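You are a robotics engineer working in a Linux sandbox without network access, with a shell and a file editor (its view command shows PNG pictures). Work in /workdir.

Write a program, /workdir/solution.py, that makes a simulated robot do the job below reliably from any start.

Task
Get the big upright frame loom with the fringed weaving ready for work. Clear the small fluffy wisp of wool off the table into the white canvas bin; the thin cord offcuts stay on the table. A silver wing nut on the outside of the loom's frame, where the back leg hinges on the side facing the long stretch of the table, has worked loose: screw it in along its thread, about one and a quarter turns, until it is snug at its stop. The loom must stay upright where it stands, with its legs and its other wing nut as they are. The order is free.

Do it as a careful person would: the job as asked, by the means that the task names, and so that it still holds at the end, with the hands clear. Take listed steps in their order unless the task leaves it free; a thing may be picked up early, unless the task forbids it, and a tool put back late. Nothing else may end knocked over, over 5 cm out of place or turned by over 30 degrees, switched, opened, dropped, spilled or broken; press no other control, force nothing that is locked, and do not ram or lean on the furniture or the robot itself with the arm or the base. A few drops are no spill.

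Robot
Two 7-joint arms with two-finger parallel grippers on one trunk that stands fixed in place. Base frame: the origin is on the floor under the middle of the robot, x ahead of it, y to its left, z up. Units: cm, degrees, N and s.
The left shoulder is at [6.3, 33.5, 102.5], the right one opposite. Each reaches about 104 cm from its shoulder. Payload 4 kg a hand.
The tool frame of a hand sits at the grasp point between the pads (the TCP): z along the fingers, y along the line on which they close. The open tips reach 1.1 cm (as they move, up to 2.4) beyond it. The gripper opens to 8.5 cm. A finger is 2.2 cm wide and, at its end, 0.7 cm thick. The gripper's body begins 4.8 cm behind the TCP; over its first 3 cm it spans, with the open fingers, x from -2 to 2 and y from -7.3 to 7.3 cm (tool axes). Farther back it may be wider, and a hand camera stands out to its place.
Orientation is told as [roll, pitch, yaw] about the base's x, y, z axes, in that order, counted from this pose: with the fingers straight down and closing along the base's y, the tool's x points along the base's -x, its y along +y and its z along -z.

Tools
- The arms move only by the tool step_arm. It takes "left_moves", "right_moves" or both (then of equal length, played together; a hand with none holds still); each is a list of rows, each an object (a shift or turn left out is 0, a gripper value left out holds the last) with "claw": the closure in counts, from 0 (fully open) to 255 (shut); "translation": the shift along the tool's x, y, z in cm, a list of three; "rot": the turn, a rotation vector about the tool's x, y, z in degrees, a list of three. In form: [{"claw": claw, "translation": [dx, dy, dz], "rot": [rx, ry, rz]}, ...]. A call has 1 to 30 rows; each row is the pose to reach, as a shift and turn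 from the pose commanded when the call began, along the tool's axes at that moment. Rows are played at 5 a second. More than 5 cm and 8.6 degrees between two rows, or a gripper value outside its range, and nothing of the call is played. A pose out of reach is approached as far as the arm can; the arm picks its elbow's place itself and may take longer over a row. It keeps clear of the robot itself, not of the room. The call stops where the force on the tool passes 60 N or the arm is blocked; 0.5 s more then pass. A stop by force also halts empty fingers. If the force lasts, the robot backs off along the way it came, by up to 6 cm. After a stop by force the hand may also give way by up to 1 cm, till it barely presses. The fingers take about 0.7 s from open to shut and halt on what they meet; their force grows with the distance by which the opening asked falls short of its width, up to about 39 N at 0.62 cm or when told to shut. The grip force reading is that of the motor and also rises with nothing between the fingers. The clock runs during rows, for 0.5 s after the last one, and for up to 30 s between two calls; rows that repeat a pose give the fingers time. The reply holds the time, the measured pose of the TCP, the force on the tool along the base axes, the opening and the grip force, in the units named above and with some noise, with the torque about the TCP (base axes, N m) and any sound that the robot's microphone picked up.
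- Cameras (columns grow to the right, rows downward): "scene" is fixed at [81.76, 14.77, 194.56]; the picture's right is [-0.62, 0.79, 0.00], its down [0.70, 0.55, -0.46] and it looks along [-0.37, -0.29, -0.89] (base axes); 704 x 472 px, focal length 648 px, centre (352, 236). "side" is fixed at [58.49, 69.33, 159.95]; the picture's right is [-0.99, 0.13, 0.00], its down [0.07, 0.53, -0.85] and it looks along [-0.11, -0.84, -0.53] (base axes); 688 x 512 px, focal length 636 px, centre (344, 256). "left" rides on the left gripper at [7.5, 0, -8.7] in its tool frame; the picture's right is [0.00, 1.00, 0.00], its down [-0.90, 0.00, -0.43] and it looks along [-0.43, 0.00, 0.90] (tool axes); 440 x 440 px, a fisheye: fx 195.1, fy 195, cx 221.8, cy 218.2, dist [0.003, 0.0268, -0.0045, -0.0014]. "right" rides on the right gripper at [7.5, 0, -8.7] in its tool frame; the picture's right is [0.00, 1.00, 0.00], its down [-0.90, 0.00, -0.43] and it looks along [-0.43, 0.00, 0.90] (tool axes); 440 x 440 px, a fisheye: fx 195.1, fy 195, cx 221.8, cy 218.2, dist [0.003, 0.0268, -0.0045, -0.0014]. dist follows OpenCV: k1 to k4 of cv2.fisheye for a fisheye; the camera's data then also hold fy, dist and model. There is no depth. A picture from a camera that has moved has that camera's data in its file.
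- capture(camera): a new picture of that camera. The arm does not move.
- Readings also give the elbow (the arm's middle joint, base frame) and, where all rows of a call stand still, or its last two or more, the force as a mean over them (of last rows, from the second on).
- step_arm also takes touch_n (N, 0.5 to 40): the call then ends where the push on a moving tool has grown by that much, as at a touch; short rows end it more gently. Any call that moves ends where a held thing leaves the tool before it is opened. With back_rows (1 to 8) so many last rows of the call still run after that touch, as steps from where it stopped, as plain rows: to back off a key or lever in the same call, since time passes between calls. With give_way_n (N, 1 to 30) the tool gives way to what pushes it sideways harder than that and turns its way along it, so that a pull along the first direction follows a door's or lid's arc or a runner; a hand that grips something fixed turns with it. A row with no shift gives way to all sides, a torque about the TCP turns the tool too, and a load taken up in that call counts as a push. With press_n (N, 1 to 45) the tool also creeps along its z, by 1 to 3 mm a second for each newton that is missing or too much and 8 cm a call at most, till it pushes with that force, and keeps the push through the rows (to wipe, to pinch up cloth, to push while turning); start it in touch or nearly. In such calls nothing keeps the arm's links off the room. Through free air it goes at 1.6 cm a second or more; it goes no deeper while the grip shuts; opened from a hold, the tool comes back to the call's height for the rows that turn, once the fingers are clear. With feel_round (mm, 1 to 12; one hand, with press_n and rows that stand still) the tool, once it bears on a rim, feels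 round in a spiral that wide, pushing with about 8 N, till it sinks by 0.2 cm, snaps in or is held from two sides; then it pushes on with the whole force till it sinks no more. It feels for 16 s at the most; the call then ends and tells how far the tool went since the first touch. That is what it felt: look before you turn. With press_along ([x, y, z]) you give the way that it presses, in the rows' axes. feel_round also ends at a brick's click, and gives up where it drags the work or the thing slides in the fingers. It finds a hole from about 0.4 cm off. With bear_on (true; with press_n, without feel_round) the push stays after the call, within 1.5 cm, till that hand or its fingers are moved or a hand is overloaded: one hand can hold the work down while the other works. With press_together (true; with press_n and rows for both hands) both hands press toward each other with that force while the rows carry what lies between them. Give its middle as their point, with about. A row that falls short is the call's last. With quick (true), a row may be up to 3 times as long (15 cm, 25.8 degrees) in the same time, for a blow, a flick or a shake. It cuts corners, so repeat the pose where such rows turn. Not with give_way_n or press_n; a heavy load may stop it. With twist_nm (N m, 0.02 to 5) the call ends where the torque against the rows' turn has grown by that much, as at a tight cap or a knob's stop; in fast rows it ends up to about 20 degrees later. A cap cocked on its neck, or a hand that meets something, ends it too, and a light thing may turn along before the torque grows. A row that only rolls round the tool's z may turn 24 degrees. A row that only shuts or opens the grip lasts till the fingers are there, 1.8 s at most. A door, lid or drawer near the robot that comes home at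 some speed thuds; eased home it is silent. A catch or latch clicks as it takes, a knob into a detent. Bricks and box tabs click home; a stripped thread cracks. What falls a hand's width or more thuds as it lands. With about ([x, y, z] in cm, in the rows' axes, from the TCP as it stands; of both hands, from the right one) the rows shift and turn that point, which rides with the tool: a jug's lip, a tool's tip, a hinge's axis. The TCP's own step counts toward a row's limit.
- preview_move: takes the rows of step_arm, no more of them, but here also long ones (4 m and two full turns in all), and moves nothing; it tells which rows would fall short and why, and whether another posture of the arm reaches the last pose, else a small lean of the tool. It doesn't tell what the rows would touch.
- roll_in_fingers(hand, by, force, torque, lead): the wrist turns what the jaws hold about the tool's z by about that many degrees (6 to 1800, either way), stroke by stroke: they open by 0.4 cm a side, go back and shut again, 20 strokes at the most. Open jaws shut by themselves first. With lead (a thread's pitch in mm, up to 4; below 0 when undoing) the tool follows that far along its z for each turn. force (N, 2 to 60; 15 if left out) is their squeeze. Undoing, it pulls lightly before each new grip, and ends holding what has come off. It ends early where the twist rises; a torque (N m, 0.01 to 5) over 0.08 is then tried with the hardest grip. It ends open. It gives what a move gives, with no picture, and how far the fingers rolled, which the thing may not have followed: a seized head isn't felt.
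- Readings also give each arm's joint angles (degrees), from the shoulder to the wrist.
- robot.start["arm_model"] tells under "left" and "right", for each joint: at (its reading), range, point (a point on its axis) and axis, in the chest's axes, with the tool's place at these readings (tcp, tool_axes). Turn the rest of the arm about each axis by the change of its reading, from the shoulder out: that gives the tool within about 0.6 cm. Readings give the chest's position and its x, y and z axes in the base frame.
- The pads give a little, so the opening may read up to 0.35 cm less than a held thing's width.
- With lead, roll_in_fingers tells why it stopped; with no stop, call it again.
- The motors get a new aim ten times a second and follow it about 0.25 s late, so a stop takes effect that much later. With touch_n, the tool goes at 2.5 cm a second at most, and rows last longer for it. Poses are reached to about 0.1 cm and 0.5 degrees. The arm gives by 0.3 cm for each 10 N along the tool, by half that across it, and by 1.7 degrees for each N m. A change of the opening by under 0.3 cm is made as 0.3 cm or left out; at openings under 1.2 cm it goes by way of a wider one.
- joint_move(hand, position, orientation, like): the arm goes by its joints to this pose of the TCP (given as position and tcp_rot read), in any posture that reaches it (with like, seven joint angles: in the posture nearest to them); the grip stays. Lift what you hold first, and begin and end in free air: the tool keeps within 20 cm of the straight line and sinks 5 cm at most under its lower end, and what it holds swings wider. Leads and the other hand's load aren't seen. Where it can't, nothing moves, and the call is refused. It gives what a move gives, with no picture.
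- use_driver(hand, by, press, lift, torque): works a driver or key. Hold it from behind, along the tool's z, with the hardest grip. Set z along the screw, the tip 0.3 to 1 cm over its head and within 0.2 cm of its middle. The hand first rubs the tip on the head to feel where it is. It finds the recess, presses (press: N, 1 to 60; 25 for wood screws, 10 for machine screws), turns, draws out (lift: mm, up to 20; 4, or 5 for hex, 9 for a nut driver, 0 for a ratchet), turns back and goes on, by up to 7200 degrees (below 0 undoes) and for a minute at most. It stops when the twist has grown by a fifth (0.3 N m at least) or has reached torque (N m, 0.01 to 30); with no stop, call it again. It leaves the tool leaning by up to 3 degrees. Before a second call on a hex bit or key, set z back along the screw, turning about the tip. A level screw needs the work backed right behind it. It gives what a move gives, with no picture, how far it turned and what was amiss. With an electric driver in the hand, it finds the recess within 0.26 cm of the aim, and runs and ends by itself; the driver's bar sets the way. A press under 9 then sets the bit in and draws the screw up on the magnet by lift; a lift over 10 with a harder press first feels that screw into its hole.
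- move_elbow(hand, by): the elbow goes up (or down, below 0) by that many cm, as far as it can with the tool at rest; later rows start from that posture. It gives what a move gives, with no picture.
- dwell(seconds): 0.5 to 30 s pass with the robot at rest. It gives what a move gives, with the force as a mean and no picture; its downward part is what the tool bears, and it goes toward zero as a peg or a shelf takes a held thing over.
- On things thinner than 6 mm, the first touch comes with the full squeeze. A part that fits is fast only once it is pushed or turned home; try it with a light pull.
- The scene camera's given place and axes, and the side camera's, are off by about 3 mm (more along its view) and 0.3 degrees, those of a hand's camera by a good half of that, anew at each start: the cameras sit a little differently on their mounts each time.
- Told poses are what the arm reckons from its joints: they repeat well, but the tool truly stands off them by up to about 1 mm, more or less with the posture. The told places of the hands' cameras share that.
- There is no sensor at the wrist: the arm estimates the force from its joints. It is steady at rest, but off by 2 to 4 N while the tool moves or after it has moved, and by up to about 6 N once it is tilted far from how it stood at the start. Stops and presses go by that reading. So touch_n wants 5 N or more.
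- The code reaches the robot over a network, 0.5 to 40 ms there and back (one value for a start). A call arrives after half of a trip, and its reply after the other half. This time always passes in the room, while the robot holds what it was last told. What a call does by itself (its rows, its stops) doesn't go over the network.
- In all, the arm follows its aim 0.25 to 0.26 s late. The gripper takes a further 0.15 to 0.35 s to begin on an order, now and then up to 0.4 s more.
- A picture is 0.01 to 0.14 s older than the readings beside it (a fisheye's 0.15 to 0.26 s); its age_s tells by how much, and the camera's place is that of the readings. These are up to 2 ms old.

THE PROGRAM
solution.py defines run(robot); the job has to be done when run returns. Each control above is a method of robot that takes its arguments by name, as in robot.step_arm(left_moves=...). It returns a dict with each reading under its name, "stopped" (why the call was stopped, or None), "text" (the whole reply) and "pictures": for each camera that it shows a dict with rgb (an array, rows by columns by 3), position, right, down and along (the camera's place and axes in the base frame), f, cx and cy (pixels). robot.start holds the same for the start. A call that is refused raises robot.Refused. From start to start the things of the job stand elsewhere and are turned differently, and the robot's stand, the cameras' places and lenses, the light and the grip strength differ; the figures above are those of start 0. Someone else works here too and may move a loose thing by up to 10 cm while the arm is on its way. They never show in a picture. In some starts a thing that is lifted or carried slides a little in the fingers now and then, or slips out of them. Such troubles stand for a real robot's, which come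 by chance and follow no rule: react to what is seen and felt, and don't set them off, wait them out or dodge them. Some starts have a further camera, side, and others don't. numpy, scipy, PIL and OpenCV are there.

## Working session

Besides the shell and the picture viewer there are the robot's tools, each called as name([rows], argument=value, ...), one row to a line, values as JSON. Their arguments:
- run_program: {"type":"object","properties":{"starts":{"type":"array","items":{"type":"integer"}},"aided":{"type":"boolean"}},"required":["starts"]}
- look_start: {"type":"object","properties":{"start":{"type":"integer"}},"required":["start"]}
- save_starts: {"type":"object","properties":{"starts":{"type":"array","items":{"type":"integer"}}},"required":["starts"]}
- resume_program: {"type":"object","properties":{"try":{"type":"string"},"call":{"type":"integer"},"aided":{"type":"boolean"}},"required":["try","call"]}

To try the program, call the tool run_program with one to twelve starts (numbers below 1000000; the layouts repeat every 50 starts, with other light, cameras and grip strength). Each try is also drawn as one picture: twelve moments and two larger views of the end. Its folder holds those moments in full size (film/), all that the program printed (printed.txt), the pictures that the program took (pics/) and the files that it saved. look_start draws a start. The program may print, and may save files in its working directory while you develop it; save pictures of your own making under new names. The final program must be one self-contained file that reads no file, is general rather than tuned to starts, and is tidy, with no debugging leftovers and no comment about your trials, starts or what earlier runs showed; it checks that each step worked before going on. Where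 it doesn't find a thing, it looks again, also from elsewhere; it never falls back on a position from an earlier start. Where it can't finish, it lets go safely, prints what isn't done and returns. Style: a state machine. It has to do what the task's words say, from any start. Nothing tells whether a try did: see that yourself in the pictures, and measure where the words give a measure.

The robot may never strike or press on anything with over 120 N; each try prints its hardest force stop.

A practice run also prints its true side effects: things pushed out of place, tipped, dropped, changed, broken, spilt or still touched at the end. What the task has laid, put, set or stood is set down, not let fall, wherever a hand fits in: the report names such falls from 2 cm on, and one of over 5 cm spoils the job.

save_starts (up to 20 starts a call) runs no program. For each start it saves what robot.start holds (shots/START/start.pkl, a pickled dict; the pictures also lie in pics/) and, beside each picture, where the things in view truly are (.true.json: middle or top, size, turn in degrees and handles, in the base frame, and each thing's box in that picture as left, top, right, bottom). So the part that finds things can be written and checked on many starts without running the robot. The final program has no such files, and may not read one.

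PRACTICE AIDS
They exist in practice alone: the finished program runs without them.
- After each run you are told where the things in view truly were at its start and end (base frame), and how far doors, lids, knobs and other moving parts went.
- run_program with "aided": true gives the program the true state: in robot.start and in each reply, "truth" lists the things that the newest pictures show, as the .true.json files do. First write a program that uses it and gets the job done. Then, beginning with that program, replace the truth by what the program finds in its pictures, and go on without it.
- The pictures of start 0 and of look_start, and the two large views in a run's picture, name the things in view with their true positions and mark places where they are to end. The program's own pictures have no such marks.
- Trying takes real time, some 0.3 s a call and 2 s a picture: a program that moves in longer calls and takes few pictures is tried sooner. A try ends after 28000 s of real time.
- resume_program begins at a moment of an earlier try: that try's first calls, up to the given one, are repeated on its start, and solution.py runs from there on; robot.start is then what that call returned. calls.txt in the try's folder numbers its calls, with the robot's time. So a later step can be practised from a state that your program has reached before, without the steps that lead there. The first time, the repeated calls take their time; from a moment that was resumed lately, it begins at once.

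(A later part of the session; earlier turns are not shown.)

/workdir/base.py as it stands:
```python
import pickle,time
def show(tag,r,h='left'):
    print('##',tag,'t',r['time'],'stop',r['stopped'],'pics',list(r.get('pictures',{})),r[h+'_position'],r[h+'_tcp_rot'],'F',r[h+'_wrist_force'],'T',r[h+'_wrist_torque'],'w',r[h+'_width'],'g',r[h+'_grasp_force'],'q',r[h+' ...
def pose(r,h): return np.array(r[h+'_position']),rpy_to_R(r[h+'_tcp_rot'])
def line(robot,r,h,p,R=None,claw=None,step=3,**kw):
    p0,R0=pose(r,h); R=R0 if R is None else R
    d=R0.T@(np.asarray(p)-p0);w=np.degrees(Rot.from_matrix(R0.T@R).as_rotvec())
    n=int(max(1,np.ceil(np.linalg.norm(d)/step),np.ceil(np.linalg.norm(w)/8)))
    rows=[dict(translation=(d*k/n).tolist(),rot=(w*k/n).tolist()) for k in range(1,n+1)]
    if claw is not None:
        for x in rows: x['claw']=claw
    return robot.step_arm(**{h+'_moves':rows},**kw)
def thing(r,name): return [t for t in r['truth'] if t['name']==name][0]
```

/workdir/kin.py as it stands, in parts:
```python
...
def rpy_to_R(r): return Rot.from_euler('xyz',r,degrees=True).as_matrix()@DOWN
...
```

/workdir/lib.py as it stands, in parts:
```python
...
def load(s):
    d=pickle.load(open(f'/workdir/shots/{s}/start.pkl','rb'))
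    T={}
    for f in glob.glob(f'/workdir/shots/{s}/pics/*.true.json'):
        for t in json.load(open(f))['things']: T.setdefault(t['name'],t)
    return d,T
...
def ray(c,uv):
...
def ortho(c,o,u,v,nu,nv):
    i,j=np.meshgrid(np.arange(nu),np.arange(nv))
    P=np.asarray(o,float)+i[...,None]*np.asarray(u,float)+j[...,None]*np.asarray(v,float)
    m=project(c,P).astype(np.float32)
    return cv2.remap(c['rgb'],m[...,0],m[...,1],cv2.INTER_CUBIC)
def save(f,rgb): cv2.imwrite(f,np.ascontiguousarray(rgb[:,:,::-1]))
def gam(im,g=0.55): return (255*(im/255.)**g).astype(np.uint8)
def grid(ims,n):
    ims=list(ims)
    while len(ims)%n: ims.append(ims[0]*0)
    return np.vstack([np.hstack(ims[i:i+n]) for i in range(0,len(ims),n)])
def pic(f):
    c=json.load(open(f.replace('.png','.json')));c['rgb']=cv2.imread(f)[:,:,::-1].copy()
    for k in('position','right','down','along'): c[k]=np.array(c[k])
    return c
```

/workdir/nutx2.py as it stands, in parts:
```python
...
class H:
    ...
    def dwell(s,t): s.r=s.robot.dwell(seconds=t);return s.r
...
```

View /tmp/a.png

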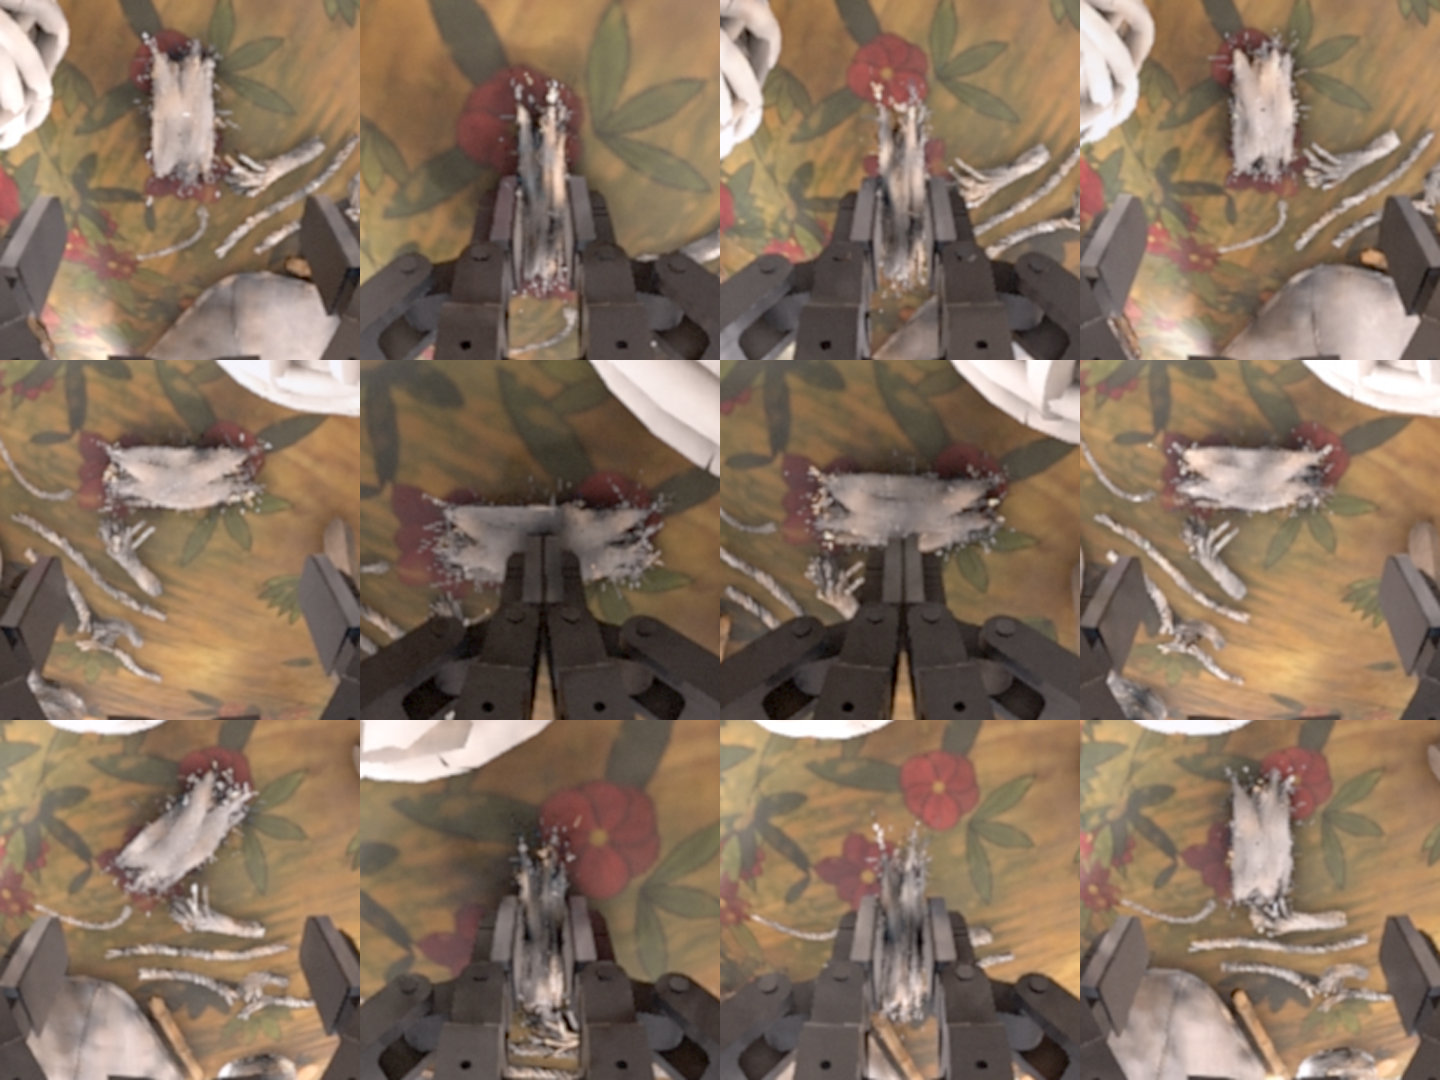

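```bash
mkdir -p /workdir/src; cd /workdir; cat > m_kin.py <<'E'
import numpy as np
from scipy.spatial.transform import Rotation as Rot
UP=np.array([0,0,1.])
def unit(v):
    v=np.asarray(v,float);return v/np.linalg.norm(v,axis=-1,keepdims=True)
def frame(z,x):
    z=unit(z);x=np.asarray(x,float);x=unit(x-z*np.sum(x*z,-1,keepdims=True))
    return np.stack([x,np.cross(z,x),z],-1)
def tip_reach(w): return 1.1+0.93*(np.sqrt(5.715**2-(w/2-0.49)**2)-4.30)
def hand_balls(w):
    h=w/2;t=tip_reach(w);B=[]
    for s in(-1,1):
        B+=[(0,s*(h+.4),t-1.2,1.1),(0,s*(h+.7),t-3,1.4),(0,s*(h+1.2),t-5,1.7),(0,s*(h*.6+2.9),-6,2.0),
            (7.4,s*1.0,-9.7,2.6),(5.0,s*2.4,-14.5,3.0)]
    B+=[(0,0,z,4.1) for z in(-8.5,-12,-16,-20,-24)]+[(-3.2,0,-10,2.4)]
    return np.array(B)
class Chain:
    def __init__(s,start,hand):
        m=start['arm_model'][hand];C=np.array(start['chest axes']).T;c=np.array(start['chest position'])
        s.at=np.array(m['at']);s.lim=np.array(m['range'])
        s.pt=np.array(m['point'])@C.T+c;s.ax=unit(np.array(m['axis'])@C.T)
        s.tcp=C@np.array(m['tcp'])+c;s.R=C@np.array(m['tool_axes']).T
    def fk(s,q):
        n=len(q);R=np.tile(np.eye(3),(n,1,1));t=np.zeros((n,3));P=np.empty((n,7,3));A=np.empty((n,7,3))
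        for i in range(7):
            P[:,i]=R@s.pt[i]+t;A[:,i]=R@s.ax[i]
            r=Rot.from_rotvec(np.radians(q[:,i,None]-s.at[i])*s.ax[i]).as_matrix()
            t=t+np.einsum('nij,nj->ni',R,s.pt[i]-r@s.pt[i]);R=R@r
        return R@s.tcp+t,R@s.R,P,A
    def ik(s,p,R,q,it=40,margin=4):
        q=np.array(q,float)
        for k in range(it+1):
            tp,tR,P,A=s.fk(q)
            e=np.c_[p-tp,20*Rot.from_matrix(R@tR.transpose(0,2,1)).as_rotvec()]
            if k==it: break
            J=np.concatenate([np.cross(A,tp[:,None]-P),20*A],-1)
            dq=(J@np.linalg.solve(J.transpose(0,2,1)@J+4*np.eye(6),e[...,None]))[...,0]
            dq*=np.minimum(1,.4/(np.abs(dq).max(1,keepdims=True)+1e-9))
            q=np.clip(q+np.degrees(dq),s.lim[:,0]+margin,s.lim[:,1]-margin)
        return q,np.linalg.norm(e,axis=1)
    def balls(s,q,w):
        p,R,P,A=s.fk(q);H=hand_balls(w)
        hand=p[:,None]+np.einsum('nij,kj->nki',R,H[:,:3])
        sh,el,wr=P[:,1,None],P[:,3,None],P[:,5,None]
        f=np.linspace(.3,.9,7)[None,:,None];g=np.linspace(.12,.88,7)[None,:,None]
        C=np.concatenate([hand,sh+f*(el-sh),el+1.5*A[:,3,None],el-1.5*A[:,3,None],el+g*(wr-el),wr+1.2*A[:,5,None],wr-1.2*A[:,5,None]],1)
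        return C,np.r_[H[:,3],[5.0]*7,5.3,5.3,[4.5]*7,4.5,4.5]
def box(c,half,R=np.eye(3),rnd=0):
    c=np.array(c,float);half=np.array(half,float)-rnd
    def f(P):
        d=np.abs((P-c)@R)-half;return np.linalg.norm(np.maximum(d,0),axis=-1)+np.minimum(d.max(-1),0)-rnd
    return f
def rod(a,b,r):
    a=np.array(a,float);ab=np.array(b,float)-a
    def f(P):
        t=np.clip((P-a)@ab/(ab@ab+1e-9),0,1);return np.linalg.norm(P-a-t[...,None]*ab,axis=-1)-r
    return f
def drum(c,r,top):
    def f(P):
        a=np.hypot(P[...,0]-c[0],P[...,1]-c[1])-r;b=P[...,2]-top
        return np.hypot(np.maximum(a,0),np.maximum(b,0))+np.minimum(np.maximum(a,b),0)
    return f
U=np.array([np.sin(np.radians(24)),0,np.cos(np.radians(24))]);N=np.array([-U[2],0,U[0]])
def room(nut):
    n=nut*[1,1,0]
    return dict(frame=box(nut+U*-11.5+[0,-23.2,0]+N*.6,[3,22.6,30],frame(U,N)),
      leg=rod(nut+[0,-.6,0],n+[16.3,-.6,75],1.1),nut=rod(nut,nut+[0,1.2,0],1.5),
      bin=box(n+[-4.3,32.1,75],[10.9,13.1,23]),spool=drum(n+[-13.8,12,0],4.1,90),ball=rod(n+[27.3,10.1,81],n+[27.3,10.1,81],6),
      round=drum(n+[30,40.5,0],19,102),handle=rod(n+[27,24,106],n+[37,25,106],7),
      square=box(n+[31,-39,75],[18,24,23.5]),wall=lambda P:n[0]+49.5-P[...,0],
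      plate=box([5,0,87],[11,42,3]))
def clearance(shapes,C,r):
    return np.min([(f(C)-r).min(-1) for f in shapes.values()],0)
E
cat > t_grasp.py <<'E'
from lib import load
from m_kin import *
import sys,time
np.set_printoptions(precision=0,suppress=True,linewidth=170)
rng=np.random.default_rng(0)
def cands(ch,c,yaw,n=4000,w=6):
    sh=ch.pt[1];b=np.arctan2(c[1]-sh[1],c[0]-sh[0])
    t=np.radians(rng.uniform(0,75,20*n));az=b+np.radians(rng.uniform(-70,70,20*n))
    z=np.c_[np.sin(t)*np.cos(az),np.sin(t)*np.sin(az),-np.cos(t)]
    R=frame(z,rng.normal(size=(20*n,3)))
    y=R[:,:,1];slope=np.degrees(np.arcsin(np.abs(y[:,2])))
    L=np.array([np.cos(yaw),np.sin(yaw)]);mis=np.degrees(np.arcsin(np.abs(unit(y[:,:2])@L)))
    tips=np.array([[a*1.1,b*(w/2+k),tip_reach(w)] for a in(-1,1) for b in(-1,1) for k in(0,.7)])
    low=(R[:,2]@tips.T).min(1)
    p=c-z*(tip_reach(w)-.8);p[:,2]=75.25-low
    wr=p-z*31
    ok=(slope<15)&(np.linalg.norm(wr-sh,axis=1)<73.3)&((R[:,2,0]>-.3))
    i=np.flatnonzero(ok)[:n]
    return p[i],R[i],np.degrees(t[i]),slope[i],mis[i]
for s in map(int,sys.argv[1:]):
    d,T=load(s);nut=np.array(T['left wing nut']['pivot']);w=T['wisp of wool'];c=np.array(w['centre']);S=room(nut)
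    for h in('left','right'):
        t0=time.time();ch=Chain(d,h);p,R,t,sl,mis=cands(ch,c,np.radians(w['yaw']),2000)
        if len(p)==0: print(s,h,'none');continue
        q0=rng.uniform(-1,1,(len(p),7))*[0,30,120,20,120,60,120]+[0,65,0,40,0,30,0]
        b=np.degrees(np.arctan2(c[1]-ch.pt[1][1],c[0]-ch.pt[1][0]));q0[:,0]=b*ch.ax[0][2]
        q,e=ch.ik(p,R,q0,30);C,r=ch.balls(q,6);cl=clearance(S,C,r);ok=(e<.1)
        o=[]
        for m in(20,40,55,90):
            k=ok&(mis<m)
            if k.any():
                i=np.flatnonzero(k)[np.argmax((np.minimum(cl,3)-t/100-sl/50)[k])];o.append('m%2.0f cl%4.1f t%2.0f s%2.0f'%(mis[i],cl[i],t[i],sl[i]))
            else:o.append(' '*18)
        print('%2d'%s,h[0],' | '.join(o),q[i] if ok.any() else '')
E
time python3 t_grasp.py $(seq 0 39)
```

```text
 0 l                    |                    | m52 cl-6.5 t63 s15 | m74 cl-3.2 t74 s 4 [  57.  103.   89.   33.   22.  -12. -111.]
 0 r m17 cl-0.9 t21 s13 | m37 cl 2.5 t29 s 7 | m37 cl 2.5 t29 s 7 | m37 cl 2.5 t29 s 7 [ 27.  81.  68.  35. -42.  69. -75.]
 1 l                    | m37 cl-0.0 t37 s15 | m54 cl 0.7 t36 s 4 | m54 cl 0.7 t36 s 4 [ 33.  86. -28.  12.   5.  54.  48.]
 1 r m13 cl-1.5 t11 s 9 | m27 cl 0.4 t23 s15 | m51 cl 0.7 t32 s10 | m75 cl 1.0 t21 s12 [ 43.  78.  79.  68. -61.  68.  -5.]
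 2 l m20 cl-0.3 t35 s15 | m38 cl 0.5 t37 s 8 | m38 cl 0.5 t37 s 8 | m38 cl 0.5 t37 s 8 [ 29.  87. -53.  15.  42.  49.   5.]
 2 r m17 cl 0.2 t16 s 8 | m30 cl 0.5 t23 s 4 | m40 cl 1.4 t23 s 4 | m40 cl 1.4 t23 s 4 [ 38.  85.  88.  47. -67.  76. -37.]
 3 l m 5 cl 1.5 t18 s15 | m 5 cl 1.5 t18 s15 | m54 cl 1.7 t18 s15 | m54 cl 1.7 t18 s15 [ 35.  79. -12.  18.  16.  66. -68.]
 3 r m12 cl 1.4 t 7 s 6 | m12 cl 1.4 t 7 s 6 | m12 cl 1.4 t 7 s 6 | m12 cl 1.4 t 7 s 6 [ 37.  77.  69.  47. -62.  80.  74.]
 4 l m16 cl-6.2 t58 s14 | m37 cl-0.8 t52 s10 | m52 cl-0.5 t53 s 3 | m63 cl-0.4 t51 s10 [ 41.  88.  52.  21. -55.  29. -11.]
 4 r                    | m34 cl 0.7 t38 s13 | m34 cl 0.7 t38 s13 | m34 cl 0.7 t38 s13 [ 36.  83.  68.  36. -43.  52. -63.]
 5 l                    |                    |                    | m82 cl-4.0 t52 s13 [  18.   92.  -63.   15. -116.  -29.  164.]
 5 r m18 cl-4.8 t47 s 7 | m30 cl-3.4 t38 s 4 | m30 cl-3.4 t38 s 4 | m30 cl-3.4 t38 s 4 [  24.   90.   94.   24. -112.   58.   36.]
 6 l m15 cl 1.7 t13 s10 | m31 cl 2.8 t14 s 9 | m55 cl 3.3 t16 s 8 | m73 cl 3.1 t15 s 0 [ 30.  80. -26.  17.  33.  71. -28.]
 6 r m16 cl 2.0 t 6 s 5 | m34 cl 3.5 t 7 s 1 | m34 cl 3.5 t 7 s 1 | m34 cl 3.5 t 7 s 1 [ 35.  91. 119.  29.  70. -99. 121.]
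 7 l m10 cl-0.3 t40 s15 | m37 cl-0.1 t36 s11 | m43 cl 0.3 t36 s15 | m43 cl 0.3 t36 s15 [ 44.  84.  44.  17. -38.  48.  15.]
 7 r m19 cl 1.4 t17 s15 | m19 cl 1.4 t17 s15 | m19 cl 1.4 t17 s15 | m19 cl 1.4 t17 s15 [ 32.  86.  96.  37.  98. -84.  76.]
 8 l m18 cl-2.0 t47 s13 | m25 cl-1.1 t46 s 9 | m25 cl-1.1 t46 s 9 | m25 cl-1.1 t46 s 9 [ 36.  86.  21.  16. -42.  36.  41.]
 8 r m14 cl 0.4 t27 s 5 | m39 cl 1.2 t27 s 7 | m39 cl 1.2 t27 s 7 | m39 cl 1.2 t27 s 7 [ 29.  84.  75.  28. -51.  75. -46.]
 9 l m 3 cl 0.1 t44 s 2 | m 3 cl 0.1 t44 s 2 | m 3 cl 0.1 t44 s 2 | m 3 cl 0.1 t44 s 2 [ 39.  86.   7.  13.   4.  38. -13.]
 9 r m19 cl 0.6 t29 s 3 | m19 cl 0.6 t29 s 3 | m45 cl 1.3 t29 s11 | m45 cl 1.3 t29 s11 [ 34.  92. 109.  37. -84.  80. -73.]
10 l m18 cl-0.4 t37 s11 | m36 cl 1.3 t38 s 3 | m51 cl 2.1 t38 s 5 | m58 cl 2.5 t39 s10 [ 38.  83.  43.  20. -60.  46.  44.]
10 r m20 cl 0.2 t27 s13 | m38 cl 1.8 t35 s 2 | m55 cl 2.3 t33 s 5 | m55 cl 2.3 t33 s 5 [ 41.  84.  80.  45. -54.  64. -59.]
11 l m 8 cl-3.2 t48 s10 | m37 cl-2.9 t59 s15 | m52 cl-1.6 t61 s 7 | m56 cl-1.6 t44 s12 [ 41.  88. -65.  24. 101.  50. -37.]
11 r m14 cl-1.0 t16 s 6 | m14 cl-1.0 t16 s 6 | m14 cl-1.0 t16 s 6 | m14 cl-1.0 t16 s 6 [  33.   99.  121.   64. -104.  100.  -53.]
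12 l m16 cl-3.4 t33 s11 | m39 cl-1.8 t62 s 4 | m40 cl-1.7 t64 s 6 | m83 cl-1.0 t38 s11 [ 24.  88. -54.  10.  22.  63.  42.]
12 r m 2 cl-2.5 t13 s12 | m27 cl-2.1 t19 s 9 | m50 cl-1.8 t15 s13 | m56 cl-1.3 t16 s13 [ 42.  80.  82.  55. -67.  77. -99.]
13 l m14 cl 3.1 t15 s 9 | m25 cl 3.1 t13 s 3 | m25 cl 3.1 t13 s 3 | m76 cl 3.0 t 0 s 0 [  20.   80.  -61.   31. -120.  -85.  -60.]
13 r m19 cl 3.2 t11 s 3 | m20 cl 3.0 t12 s 2 | m20 cl 3.0 t12 s 2 | m69 cl 3.0 t 0 s 0 [ 47.  76.  70.  52. 113. -84.   7.]
14 l m 4 cl 0.7 t40 s 5 | m21 cl 0.9 t41 s13 | m21 cl 0.9 t41 s13 | m21 cl 0.9 t41 s13 [ 32.  85. -36.  17.  37.  40.  19.]
14 r m18 cl 1.6 t24 s 5 | m38 cl 1.7 t28 s 6 | m38 cl 1.7 t28 s 6 | m38 cl 1.7 t28 s 6 [ 34.  91. 105.  34. -79.  85. -75.]
15 l                    | m35 cl-3.6 t33 s 9 | m54 cl-0.9 t42 s 8 | m81 cl 0.1 t39 s13 [  38.   84.   44.   16.  101.  -63. -136.]
15 r m12 cl-1.2 t10 s 9 | m26 cl-0.8 t15 s13 | m51 cl 0.1 t16 s10 | m86 cl 0.1 t19 s 1 [ 43.  74.  71.  70. -55.  64. -41.]
16 l                    |                    | m53 cl-3.5 t56 s 8 | m63 cl-0.6 t52 s13 [38. 86.  2. 19.  6. 24.  7.]
16 r m19 cl-3.0 t20 s15 | m33 cl 1.2 t40 s15 | m47 cl 2.4 t32 s 3 | m57 cl 2.7 t41 s 8 [ 37.  75.  50.  56. -15.  39. -71.]
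17 l m14 cl-1.5 t49 s12 | m14 cl-1.5 t49 s12 | m14 cl-1.5 t49 s12 | m14 cl-1.5 t49 s12 [ 46.  86.  51.  22. -60.  32.  -6.]
17 r m 7 cl 0.7 t19 s 3 | m 7 cl 0.7 t19 s 3 | m 7 cl 0.7 t19 s 3 | m 7 cl 0.7 t19 s 3 [ 30.  85.  89.  43. -78.  75. -32.]
18 l m11 cl-0.2 t41 s11 | m11 cl-0.2 t41 s11 | m11 cl-0.2 t41 s11 | m11 cl-0.2 t41 s11 [ 31.  84.   1.  16. -32.  50.  35.]
18 r m19 cl 1.0 t18 s 1 | m19 cl 1.0 t18 s 1 | m19 cl 1.0 t18 s 1 | m19 cl 1.0 t18 s 1 [ 36.  89. 100.  49. -82.  86. -52.]
19 l m19 cl-3.8 t41 s14 | m40 cl-1.3 t47 s 2 | m40 cl-1.3 t47 s 2 | m40 cl-1.3 t47 s 2 [ 25.  85. -60.  43. -77. -39. 127.]
19 r m19 cl-3.6 t37 s11 | m39 cl-1.5 t28 s14 | m43 cl-1.2 t57 s12 | m43 cl-1.2 t57 s12 [ 58.  81.  64.  89. -67.   8. -28.]
20 l m18 cl 2.5 t17 s12 | m28 cl 2.5 t15 s 2 | m28 cl 2.5 t15 s 2 | m28 cl 2.5 t15 s 2 [ 29.  79.   3.  16. 171. -71.  32.]
20 r m 5 cl 2.2 t19 s12 | m39 cl 2.4 t14 s 2 | m42 cl 2.6 t17 s 2 | m42 cl 2.6 t17 s 2 [ 42.  75.  60.  43. 135. -69. -54.]
21 l                    |                    |                    | m68 cl-9.5 t70 s 4 [ 30.  96.  -1.  12.  49.   3. -54.]
21 r m16 cl-2.5 t34 s 4 | m30 cl-2.1 t39 s 9 | m30 cl-2.1 t39 s 9 | m30 cl-2.1 t39 s 9 [  22.   88.   85.   33. -110.   57.   27.]
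22 l m16 cl-2.3 t59 s 6 | m34 cl-1.0 t49 s 6 | m45 cl-1.0 t40 s 3 | m70 cl 0.1 t39 s15 [ 37.  86.  43.  12. -44.  47.  25.]
22 r m17 cl-2.9 t24 s 8 | m21 cl-0.6 t34 s13 | m21 cl-0.6 t34 s13 | m68 cl 0.6 t35 s15 [ 42.  80.  71.  53. -58.  48. -49.]
23 left none
23 r m 8 cl-4.0 t71 s 1 | m 8 cl-4.0 t71 s 1 | m 8 cl-4.0 t71 s 1 | m 8 cl-4.0 t71 s 1 [ 26.  98.  76.  42.  16. -40. -87.]
24 l m20 cl-5.2 t61 s10 | m36 cl-1.2 t53 s12 | m52 cl-1.1 t54 s 9 | m52 cl-1.1 t54 s 9 [ 39.  87.   5.  19.   3.  21. -21.]
24 r m13 cl 3.1 t37 s12 | m28 cl 3.1 t37 s 5 | m28 cl 3.1 t37 s 5 | m28 cl 3.1 t37 s 5 [ 32.  89.  91.  30. -58.  74. -56.]
25 l                    | m39 cl-2.9 t62 s11 | m54 cl-2.0 t50 s14 | m86 cl 0.9 t44 s 5 [ 38.  83.  16.  22. -30.  33.  26.]
25 r m 3 cl-2.7 t15 s14 | m40 cl-0.1 t26 s13 | m40 cl-0.1 t26 s13 | m70 cl 2.0 t32 s14 [ 37.  77.  60.  48. -33.  57. -82.]
26 l m19 cl-1.8 t48 s13 | m37 cl-1.0 t46 s 7 | m51 cl-0.6 t60 s 7 | m51 cl-0.6 t60 s 7 [  66.   78.   40.   62. -171.    6.  117.]
26 r m16 cl-1.8 t21 s13 | m34 cl-1.5 t54 s10 | m40 cl-1.6 t50 s 5 | m40 cl-1.6 t50 s 5 [ 52.  67.  50. 101. -21.  -1. -53.]
27 l m15 cl-3.4 t30 s14 | m38 cl-1.6 t23 s12 | m53 cl 0.8 t24 s12 | m55 cl 1.1 t33 s14 [ 40.  82.  48.  20. -76.  67.  89.]
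27 r m15 cl-3.8 t 2 s 0 | m15 cl-3.8 t 2 s 0 | m49 cl-1.6 t48 s 6 | m83 cl-0.7 t31 s 9 [ 54.  84.  86.  74. -61.  64. -64.]
28 l m19 cl-1.4 t33 s15 | m30 cl-0.3 t30 s13 | m48 cl 1.0 t31 s10 | m66 cl 1.1 t30 s 3 [ 33.  83.   4.  13. -13.  55.  24.]
28 r m 9 cl-0.6 t26 s15 | m35 cl-0.1 t30 s12 | m52 cl 0.8 t27 s 2 | m71 cl 1.6 t26 s 1 [ 39.  84.  81.  38. -57.  75. -62.]
29 l m14 cl 3.0 t16 s 1 | m26 cl 3.1 t12 s 1 | m26 cl 3.1 t12 s 1 | m26 cl 3.1 t12 s 1 [ 43.  79.  50.  23. 141. -79. -47.]
29 r m18 cl 3.1 t15 s 1 | m35 cl 3.0 t 1 s 0 | m35 cl 3.0 t 1 s 0 | m35 cl 3.0 t 1 s 0 [  36.   75.   56.   38.  -54.   81. -157.]
30 l m 4 cl-0.3 t37 s15 | m 4 cl-0.3 t37 s15 | m 4 cl-0.3 t37 s15 | m 4 cl-0.3 t37 s15 [ 28.  86. -66.  23. -93. -53. 118.]
30 r m 5 cl-0.6 t43 s11 | m38 cl-0.1 t29 s13 | m50 cl 0.0 t23 s10 | m67 cl 0.3 t29 s14 [ 36.  80.  62.  31. -37.  68. -88.]
31 l m10 cl-2.0 t65 s 8 | m10 cl-2.0 t65 s 8 | m10 cl-2.0 t65 s 8 | m10 cl-2.0 t65 s 8 [  53.   88.   30.   31. -129.  -10.   83.]
31 r m 9 cl-0.5 t19 s 8 | m 9 cl-0.5 t19 s 8 | m 9 cl-0.5 t19 s 8 | m57 cl 0.2 t22 s14 [ 31.  87.  97.  47. 101. -79. 104.]
32 l                    | m39 cl-7.1 t61 s15 | m55 cl-1.6 t37 s15 | m78 cl-0.3 t40 s12 [ 26.  87.  -6.   7. -20.  54.  25.]
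32 r m 7 cl-3.9 t15 s14 | m38 cl-2.0 t24 s12 | m51 cl-1.2 t21 s13 | m89 cl-0.1 t30 s12 [ 31.  81.  50.  23. -20.  75. -51.]
33 l                    | m36 cl-1.6 t61 s 6 | m41 cl-1.0 t64 s 9 | m41 cl-1.0 t64 s 9 [ 48.  89.  25.  25.  24.   9. -43.]
33 r m20 cl-3.6 t65 s13 | m39 cl-1.1 t61 s 6 | m52 cl 0.6 t38 s13 | m74 cl 1.3 t37 s 4 [ 29.  83.  62.  31. -26.  68. -80.]
34 l                    | m38 cl-7.3 t58 s 9 | m53 cl-3.5 t57 s15 | m56 cl-3.4 t55 s 7 [41. 90.  6. 13.  1. 23.  1.]
34 r m20 cl 0.3 t26 s 7 | m36 cl 1.4 t24 s 6 | m43 cl 1.7 t28 s 5 | m43 cl 1.7 t28 s 5 [ 25.  88.  94.  23. -68.  82. -55.]
35 l m14 cl 2.4 t23 s 1 | m14 cl 2.4 t23 s 1 | m14 cl 2.4 t23 s 1 | m81 cl 3.0 t18 s14 [ 51.  76.  63.  46. -62.  63. -47.]
35 r m10 cl 2.1 t18 s 1 | m10 cl 2.1 t18 s 1 | m10 cl 2.1 t18 s 1 | m86 cl 2.5 t16 s13 [ 45.  68.  51.  58. -43.  58.  37.]
36 l m10 cl-1.7 t53 s14 | m10 cl-1.7 t53 s14 | m10 cl-1.7 t53 s14 | m10 cl-1.7 t53 s14 [ 46.  86.  33.  21. -23.  23.   4.]
36 r m 3 cl 1.8 t19 s 9 | m 3 cl 1.8 t19 s 9 | m 3 cl 1.8 t19 s 9 | m 3 cl 1.8 t19 s 9 [ 29.  85.  90.  47. -85.  74. -30.]
37 l m17 cl 2.0 t33 s14 | m17 cl 2.0 t33 s14 | m17 cl 2.0 t33 s14 | m17 cl 2.0 t33 s14 [ 32.  85. -45.  15.  54.  53.   8.]
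37 r m 7 cl 1.6 t30 s13 | m 7 cl 1.6 t30 s13 | m 7 cl 1.6 t30 s13 | m 7 cl 1.6 t30 s13 [ 45.  90.  98.  54. -80.  71. -57.]
38 l m15 cl 1.6 t34 s12 | m15 cl 1.6 t34 s12 | m15 cl 1.6 t34 s12 | m15 cl 1.6 t34 s12 [ 37.  84.   4.  12. -21.  54.  53.]
38 r m18 cl 1.7 t32 s11 | m22 cl 2.0 t26 s 6 | m22 cl 2.0 t26 s 6 | m22 cl 2.0 t26 s 6 [ 44.  78.  76.  66. -54.  63. -61.]
39 l m 8 cl 3.1 t18 s14 | m39 cl 3.3 t22 s11 | m55 cl 3.2 t23 s 5 | m77 cl 3.0 t20 s 1 [ 36.  78.  30.  22. -15.  69. -51.]
39 r m 6 cl 2.8 t16 s14 | m 6 cl 2.8 t16 s14 | m46 cl 3.2 t22 s 7 | m72 cl 3.0 t14 s 1 [  40.   85.   89.   32.  -87.   80. -170.]
real	0m16.836s
user	0m24.341s
sys	0m0.192s
```

```bash
cd /workdir; ls runs/012_start13; head -c 900 runs/012_start13/calls.txt; echo; cat runs/012_start13/pics/006_left.json | head -c 600; cat > /tmp/v.py <<'E'
import sys;sys.path.insert(0,'/workdir')
from lib import load
from m_kin import *
np.set_printoptions(precision=1,suppress=True,linewidth=170)
d,T=load(13);ch=Chain(d,'left');q=ch.at[None].copy()
from kin import rpy_to_R
def go(q,p,R):
    p0,R0,_,_=ch.fk(q);w=Rot.from_matrix(R@R0[0].T).as_rotvec()
    for t in np.linspace(0,1,40)[1:]:
        q,e=ch.ik(p0+(p-p0)*t,Rot.from_rotvec(w*t).as_matrix()@R0,q,4)
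    return q
R=rpy_to_R([0,0,117])
for p in([58,3,112],[62,0,98],[66,-3.8,86.1],[66,-3.8,77.7]):
    q=go(q,np.array(p),R);print(q)
print('real 34.7, 70.9, 13.1, 33.3, -12.7, 76.4, 35.6')
for p,y in(([66,-3.8,85],117),([66,-3.8,77.7],117),([66,-3.8,87],117),([66,-3.8,86],-153),([66,-3.7,77.7],-153)):
    q=go(q,np.array(p),rpy_to_R([0,0,y]));print(q)
print('real 37.2, 71.7, 24.1, 33.0, -23.2, 78.1, -50.8')
E
python3 /tmp/v.py
```

```text
calls.txt
film
film.png
pics
printed.txt
solution.py
1 3.7 s step_arm
2 5.2 s step_arm
3 6.7 s step_arm
4 7.7 s dwell
5 7.7 s capture
6 9.5 s step_arm
7 11.9 s step_arm
8 12.9 s dwell
9 12.9 s capture
10 14.5 s step_arm
11 15.5 s dwell
12 15.5 s capture
13 17.0 s step_arm
14 18.7 s step_arm
15 20.0 s step_arm
16 21.0 s dwell
17 21.1 s capture
18 24.0 s step_arm
19 25.0 s dwell
20 25.0 s capture
21 26.7 s step_arm
22 29.0 s step_arm
23 30.0 s dwell
24 30.1 s capture
25 31.1 s step_arm
26 32.2 s dwell
27 32.2 s capture
28 33.3 s step_arm
29 36.2 s step_arm
30 37.3 s step_arm
31 38.3 s dwell
32 38.3 s capture
33 40.2 s step_arm
34 41.2 s dwell
35 41.2 s capture
36 42.9 s step_arm
37 44.4 s step_arm
38 45.4 s dwell
39 45.4 s capture
40 47.0 s step_arm
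41 48.0 s dwell
42 48.0 s capture
43 49.6 s step_arm
44 51.3 s step_arm
45 52.6 s step_arm
46 53.6 s dwell
47 53.6 s capture
48 55.8 s step_arm
49 56.8 s dwell
50 56.8 s capture
51 58.5 s step_ar
{"position": [69.36, -10.45, 94.96], "right": [-0.891, -0.4539, 0.0013], "down": [-0.4089, 0.8037, 0.4323], "along": [-0.1973, 0.3846, -0.9017], "f": 195.1, "cx": 221.8, "cy": 218.2, "fy": 195.0, "dist": [0.003, 0.0268, -0.0045, -0.0014], "model": "fisheye", "age_s": 0.241}[[ 32.8  47.2  15.8  20.6 -12.5 112.7  36.2]]
[[ 34.8  53.   15.7  35.4 -12.5  92.6  37.2]]
[[ 34.3  67.8  15.2  24.9 -14.1  88.1  35.1]]
[[ 35.   71.2  14.8  32.8 -14.4  77.   36.2]]
real 34.7, 70.9, 13.1, 33.3, -12.7, 76.4, 35.6
[[ 34.4  68.   15.2  26.5 -14.1  86.4  35.3]]
[[ 35.   71.2  14.8  32.8 -14.4  77.   36.2]]
[[ 34.1  67.7  15.2  23.5 -14.1  89.6  34.9]]
[[ 36.2  68.1  25.3  25.4 -23.3  88.7 -52.6]]
[[ 37.3  71.6  24.7  33.5 -24.   77.8 -50.7]]
real 37.2, 71.7, 24.1, 33.0, -23.2, 78.1, -50.8
```

```bash
cd /workdir; cat > /tmp/e.py <<'E'
import warnings,json;warnings.simplefilter('ignore')
def run(robot):
    r=robot.start;h='left';n=np.array(thing(r,'left wing nut')['pivot'])*[1,1,0];seen={}
    for p,z in (([5,24,124],[.6,-.25,-.75]),([18,14,112],[.65,-.45,-.6]),([22,8,100],[.7,-.55,-.5]),([24,2,94],[.8,-.3,-.5])):
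        R=frame(z,[0,0,1])
        r=line(robot,r,h,n+p,R);show('at',r);robot.dwell(seconds=.5);c=robot.capture(camera=h);robot.capture(camera='scene');robot.capture(camera='side')
        for t in c['truth']: seen[t['name']+str(t['centre'])]=t
    json.dump(list(seen.values()),open('seen.json','w'))
E
cat kin.py base.py /tmp/e.py > solution.py
```

```text
(no output)
```

run_program(starts=[21], aided=true)

```text
start 21: the program ran to its end; ended at 14 s after 20 calls; force stops 0; side effects: none; picture: runs/013_start21/film.png
truly, at the start (base frame, cm): wisp of wool middle [94.9, -16.4, 76.1], turned 42.0 degrees; left wing nut middle [56.4, -23.8, 112.8], turned to 450.0 degrees (shut 0.0, open 450.0); chunky yarn ball middle [52.2, 0.2, 91.8], turned -90.0 degrees; frame loom middle [51.8, -47.5, 102.8], turned -90.0 degrees; left loom leg middle [64.0, -24.9, 95.0], turned to 48.0 degrees (shut 0.0, open 80.0); cotton warp spool middle [42.6, -12.3, 82.5], turned -90.0 degrees; canvas storage bin middle [52.1, 7.8, 86.5], turned -90.0 degrees; coil of white roving middle [51.6, 4.8, 82.5], turned -90.0 degrees
truly, at the end (base frame, cm): wisp of wool middle [94.9, -16.4, 76.1], turned 42.0 degrees; left wing nut middle [56.4, -23.8, 112.8], turned to 450.0 degrees (shut 0.0, open 450.0); ball of cotton rope middle [83.5, -13.9, 80.7], turned -90.0 degrees; left loom leg middle [64.0, -24.9, 95.0], turned to 48.0 degrees (shut 0.0, open 80.0); cord offcut middle [64.1, -13.6, 75.5]; cord offcut middle [61.8, -11.5, 75.3]; cord offcut middle [66.8, -4.8, 75.1]; cord offcut middle [57.1, -15.5, 75.4]; bundle of olive silk middle [88.4, 7.0, 97.6], turned -70.0 degrees; cord offcut middle [59.1, -10.2, 75.4]; cord offcut middle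 [53.8, -16.7, 75.4]; yarn ball middle [83.0, -52.5, 79.5], turned 10.0 degrees; bundle of black silk middle [79.6, 12.9, 96.4], turned -110.0 degrees; chunky yarn ball middle [52.2, 0.2, 91.8], turned -90.0 degrees; yarn ball middle [92.5, -57.0, 79.5], turned 110.0 degrees; coil of dark roving middle [88.0, 15.5, 85.0], turned -90.0 degrees
truly, parts that move: left wing nut turns from 0 (shut) to 450 (open) degrees: 450 at the start, 450 to 450 on the way, 450 at the end; left loom leg turns from 0 (shut) to 80 (open) degrees: 48 at the start, 48 to 48 on the way, 48 at the end
## at t 4.5 stop None pics [] [61.39, -0.27, 124.03] [-0.2, 41.0, 157.3] F [2.7, 1.1, -0.8] T [-0.03, -0.04, -0.34] w 8.51 g 0.0 q [46.1, 18.9, 18.4, 62.3, -0.4, 58.9, -8.1]
## at t 7.7 stop None pics [] [74.4, -10.32, 111.92] [0.3, 52.7, 145.7] F [1.2, 1.7, -1.9] T [-0.21, -0.54, -0.38] w 8.51 g 0.0 q [33.5, 37.1, 4.7, 62.8, -12.2, 28.0, 11.4]
## at t 10.3 stop None pics [] [78.4, -16.35, 100.06] [0.2, 60.7, 141.9] F [1.4, -0.5, -1.0] T [0.12, -0.44, -0.11] w 8.51 g 0.1 q [28.4, 51.2, -8.4, 65.4, -12.7, 3.5, 20.5]
## at t 12.9 stop None pics [] [80.4, -22.28, 94.01] [-0.1, 59.8, 159.0] F [1.6, -0.7, -1.9] T [0.21, -0.49, -0.01] w 8.51 g 0.1 q [56.6, 68.1, 43.1, 47.5, -27.7, 16.4, -14.8]
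```

```bash
cd /workdir; python3 - <<'E'
import sys,glob,json;sys.path.insert(0,'/workdir')
from lib import *
n=np.array([56.4,-24.3,0])
for t in json.load(open('runs/013_start21/seen.json')):
    if 'size' in t: print(t['name'],(np.array(t['centre'])-n).round(1),t['size'],t['yaw'])
    else: print({k:v for k,v in t.items() if k!='box'})
fs=sorted(glob.glob('runs/013_start21/pics/*left.png'))
ims=[cv2.resize(gam(cv2.imread(f)[:,:,::-1],.6),None,fx=1.5,fy=1.5,interpolation=cv2.INTER_CUBIC) for f in fs[1:]]
save('/tmp/a.png',grid(ims,2))
E
```

```text
wisp of wool [38.5  7.9 76.1] [7.6, 3.8, 2.3] 42.0
{'name': 'left wing nut', 'centre': [56.4, -23.8, 112.8], 'handles': [[56.4, -23.3, 112.8]], 'moves': 'turns', 'axis': [0.0, 1.0, 0.0], 'pivot': [56.4, -24.3, 112.8], 'now': 450.0, 'shut_open': [0.0, 450.0]}
chunky yarn ball [-4.2 24.5 91.8] [6.6, 6.3, 5.4] -90.0
bundle of black silk [23.2 37.2 96.4] [6.9, 5.1, 4.7] -110.0
{'name': 'left loom leg', 'centre': [64.0, -24.9, 95.0], 'moves': 'turns', 'axis': [0.0, -1.0, 0.0], 'pivot': [56.4, -24.9, 112.8], 'now': 48.0, 'shut_open': [0.0, 80.0]}
bundle of olive silk [32.  31.3 97.6] [8.2, 7.2, 7.0] -70.0
frame loom [ -4.6 -23.2 102.8] [45.0, 28.6, 55.6] -90.0
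small olive skein [29.9 42.6 95.8] [11.0, 2.6, 3.4] -65.0
canvas storage bin [-4.3 32.1 86.5] [26.1, 21.7, 23.0] -90.0
coil of white roving [-4.8 29.1 82.5] [15.0, 14.6, 13.2] -90.0
cotton warp spool [-13.8  12.   82.5] [8.1, 8.1, 15.0] -90.0
ball of cotton rope [27.1 10.4 80.7] [12.2, 11.6, 11.5] -90.0
slate yarn ball [37.1 41.5 97. ] [7.2, 6.8, 5.9] -90.0
{'name': 'cord offcut', 'centre': [64.1, -13.6, 75.5], 'corners': [[66.1, -11.2, 75.5], [66.1, -11.2, 75.5], [62.5, -16.2, 75.5], [62.5, -16.2, 75.5]], 'top_z': 75.5}
{'name': 'cord offcut', 'centre': [66.8, -4.8, 75.1], 'corners': [[68.8, -1.8, 75.1], [68.8, -1.8, 75.1], [66.1, -7.4, 75.1], [66.6, -8.1, 75.1]], 'top_z': 75.1}
round seagrass basket [30.3 40.8 93.4] [43.5, 37.2, 36.8] -90.0
{'name': 'cord offcut', 'centre': [61.8, -11.5, 75.3], 'corners': [[63.6, -5.3, 75.3], [63.6, -5.3, 75.3], [60.2, -17.8, 75.3], [60.2, -17.8, 75.3]], 'top_z': 75.3}
{'name': 'cord offcut', 'centre': [59.1, -10.2, 75.4], 'corners': [[61.1, -6.7, 75.4], [61.1, -6.7, 75.4], [55.9, -12.8, 75.4], [55.9, -12.8, 75.4]], 'top_z': 75.4}
coil of dark roving [31.6 39.8 85. ] [23.8, 23.2, 18.2] -90.0
{'name': 'cord offcut', 'centre': [53.8, -16.7, 75.4], 'corners': [[53.8, -12.8, 75.4], [53.8, -12.8, 75.4], [52.8, -20.8, 75.4], [52.8, -20.8, 75.4]], 'top_z': 75.4}
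yarn ball [ 26.6 -28.2  79.5] [8.8, 8.4, 7.2] 10.0
yarn ball [ 36.1 -32.7  79.5] [8.8, 8.4, 7.2] 110.0
```

View /tmp/a.png

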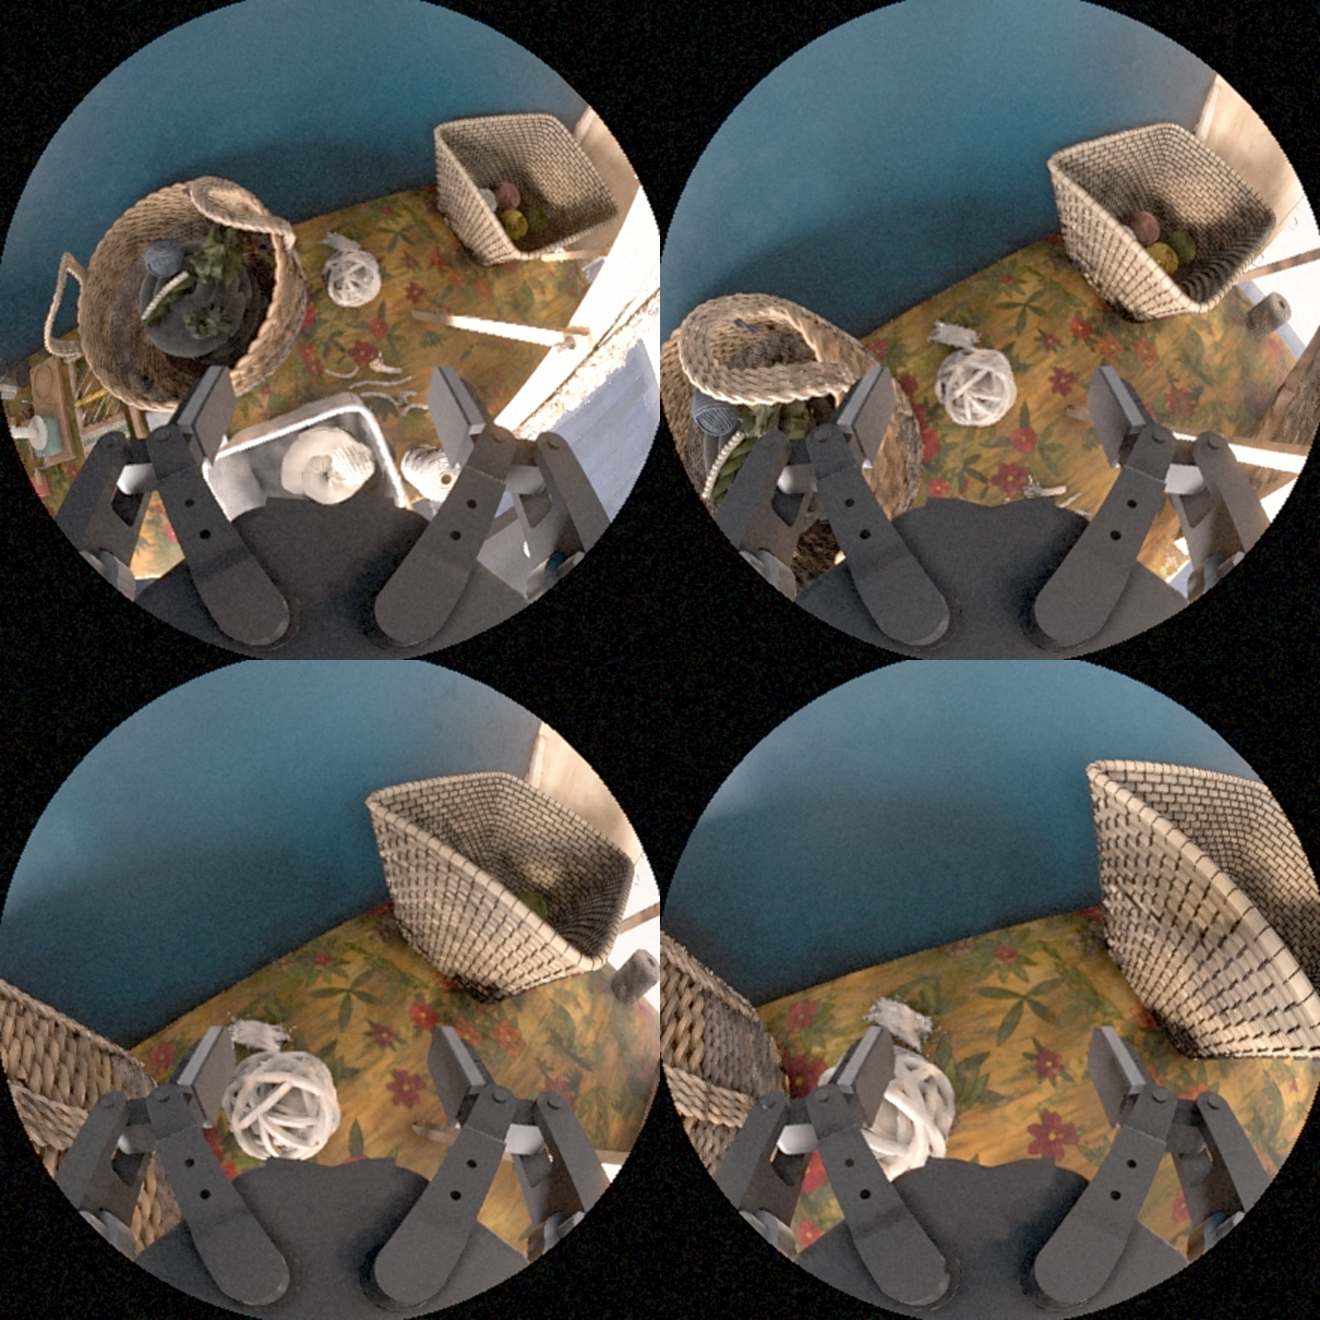

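```bash
cd /workdir; cat > /tmp/v.py <<'E'
import sys,glob,json;sys.path.insert(0,'/workdir')
from lib import *
np.set_printoptions(precision=1,suppress=True)
n=np.array([56.4,-24.3,0])
C=[pic(f) for f in sorted(glob.glob('runs/013_start21/pics/*left.png'))[1:]]
def tri(obs):
    A=np.zeros((3,3));b=np.zeros(3)
    for i,(u,v) in obs:
        d=ray(C[i],[(u-660*(i%2))/1.5,(v-660*(i//2))/1.5]);M=np.eye(3)-np.outer(d,d);A+=M;b+=M@C[i]['position']
    return np.linalg.solve(A,b)-n
print('far-left rim',tri([(0,(437,128)),(1,(1050,164)),(2,(368,799)),(3,(1090,768))]))
print('near-left rim',tri([(0,(522,258)),(1,(1196,312)),(2,(590,967))]))
t=np.linspace(0,2*np.pi,80)
def circ(x,y,z,r,r2=None): return np.stack([x+r*np.cos(t),y+(r2 or r)*np.sin(t),z+0*t],-1)
def rr(cx,cy,a,b,z,p=7): 
    c,s=np.cos(t),np.sin(t);k=(np.abs(c)**p+np.abs(s)**p)**(-1/p);return np.stack([cx+a*c*k,cy+b*s*k,z+0*t],-1)
ims=[]
d,T=load(21)
for z in (98,75.5):
  for c in (C[0],C[2],d['pictures']['scene']):
    im=gam(ortho(c,n+[55,65,z],[0,-.25,0],[-.25,0,0],540,330),.6).copy()
    for w in ([rr(31,-39,18,24,z),circ(30.3,40.8,z,18.6)] if z>90 else [rr(31,-39,13,18,z),circ(30.3,40.8,z,16)]):
        cv2.polylines(im,[(np.c_[(65-w[:,1])*4,(55-w[:,0])*4]*8).astype(np.int32)],False,(0,255,255),1,cv2.LINE_AA,3)
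    ims.append(im)
save('/tmp/a.png',grid(ims,3))
E
python3 /tmp/v.py
```

```text
far-left rim [ 46.2 -17.1  98.4]
near-left rim [ 14.3 -17.7  94.8]
```

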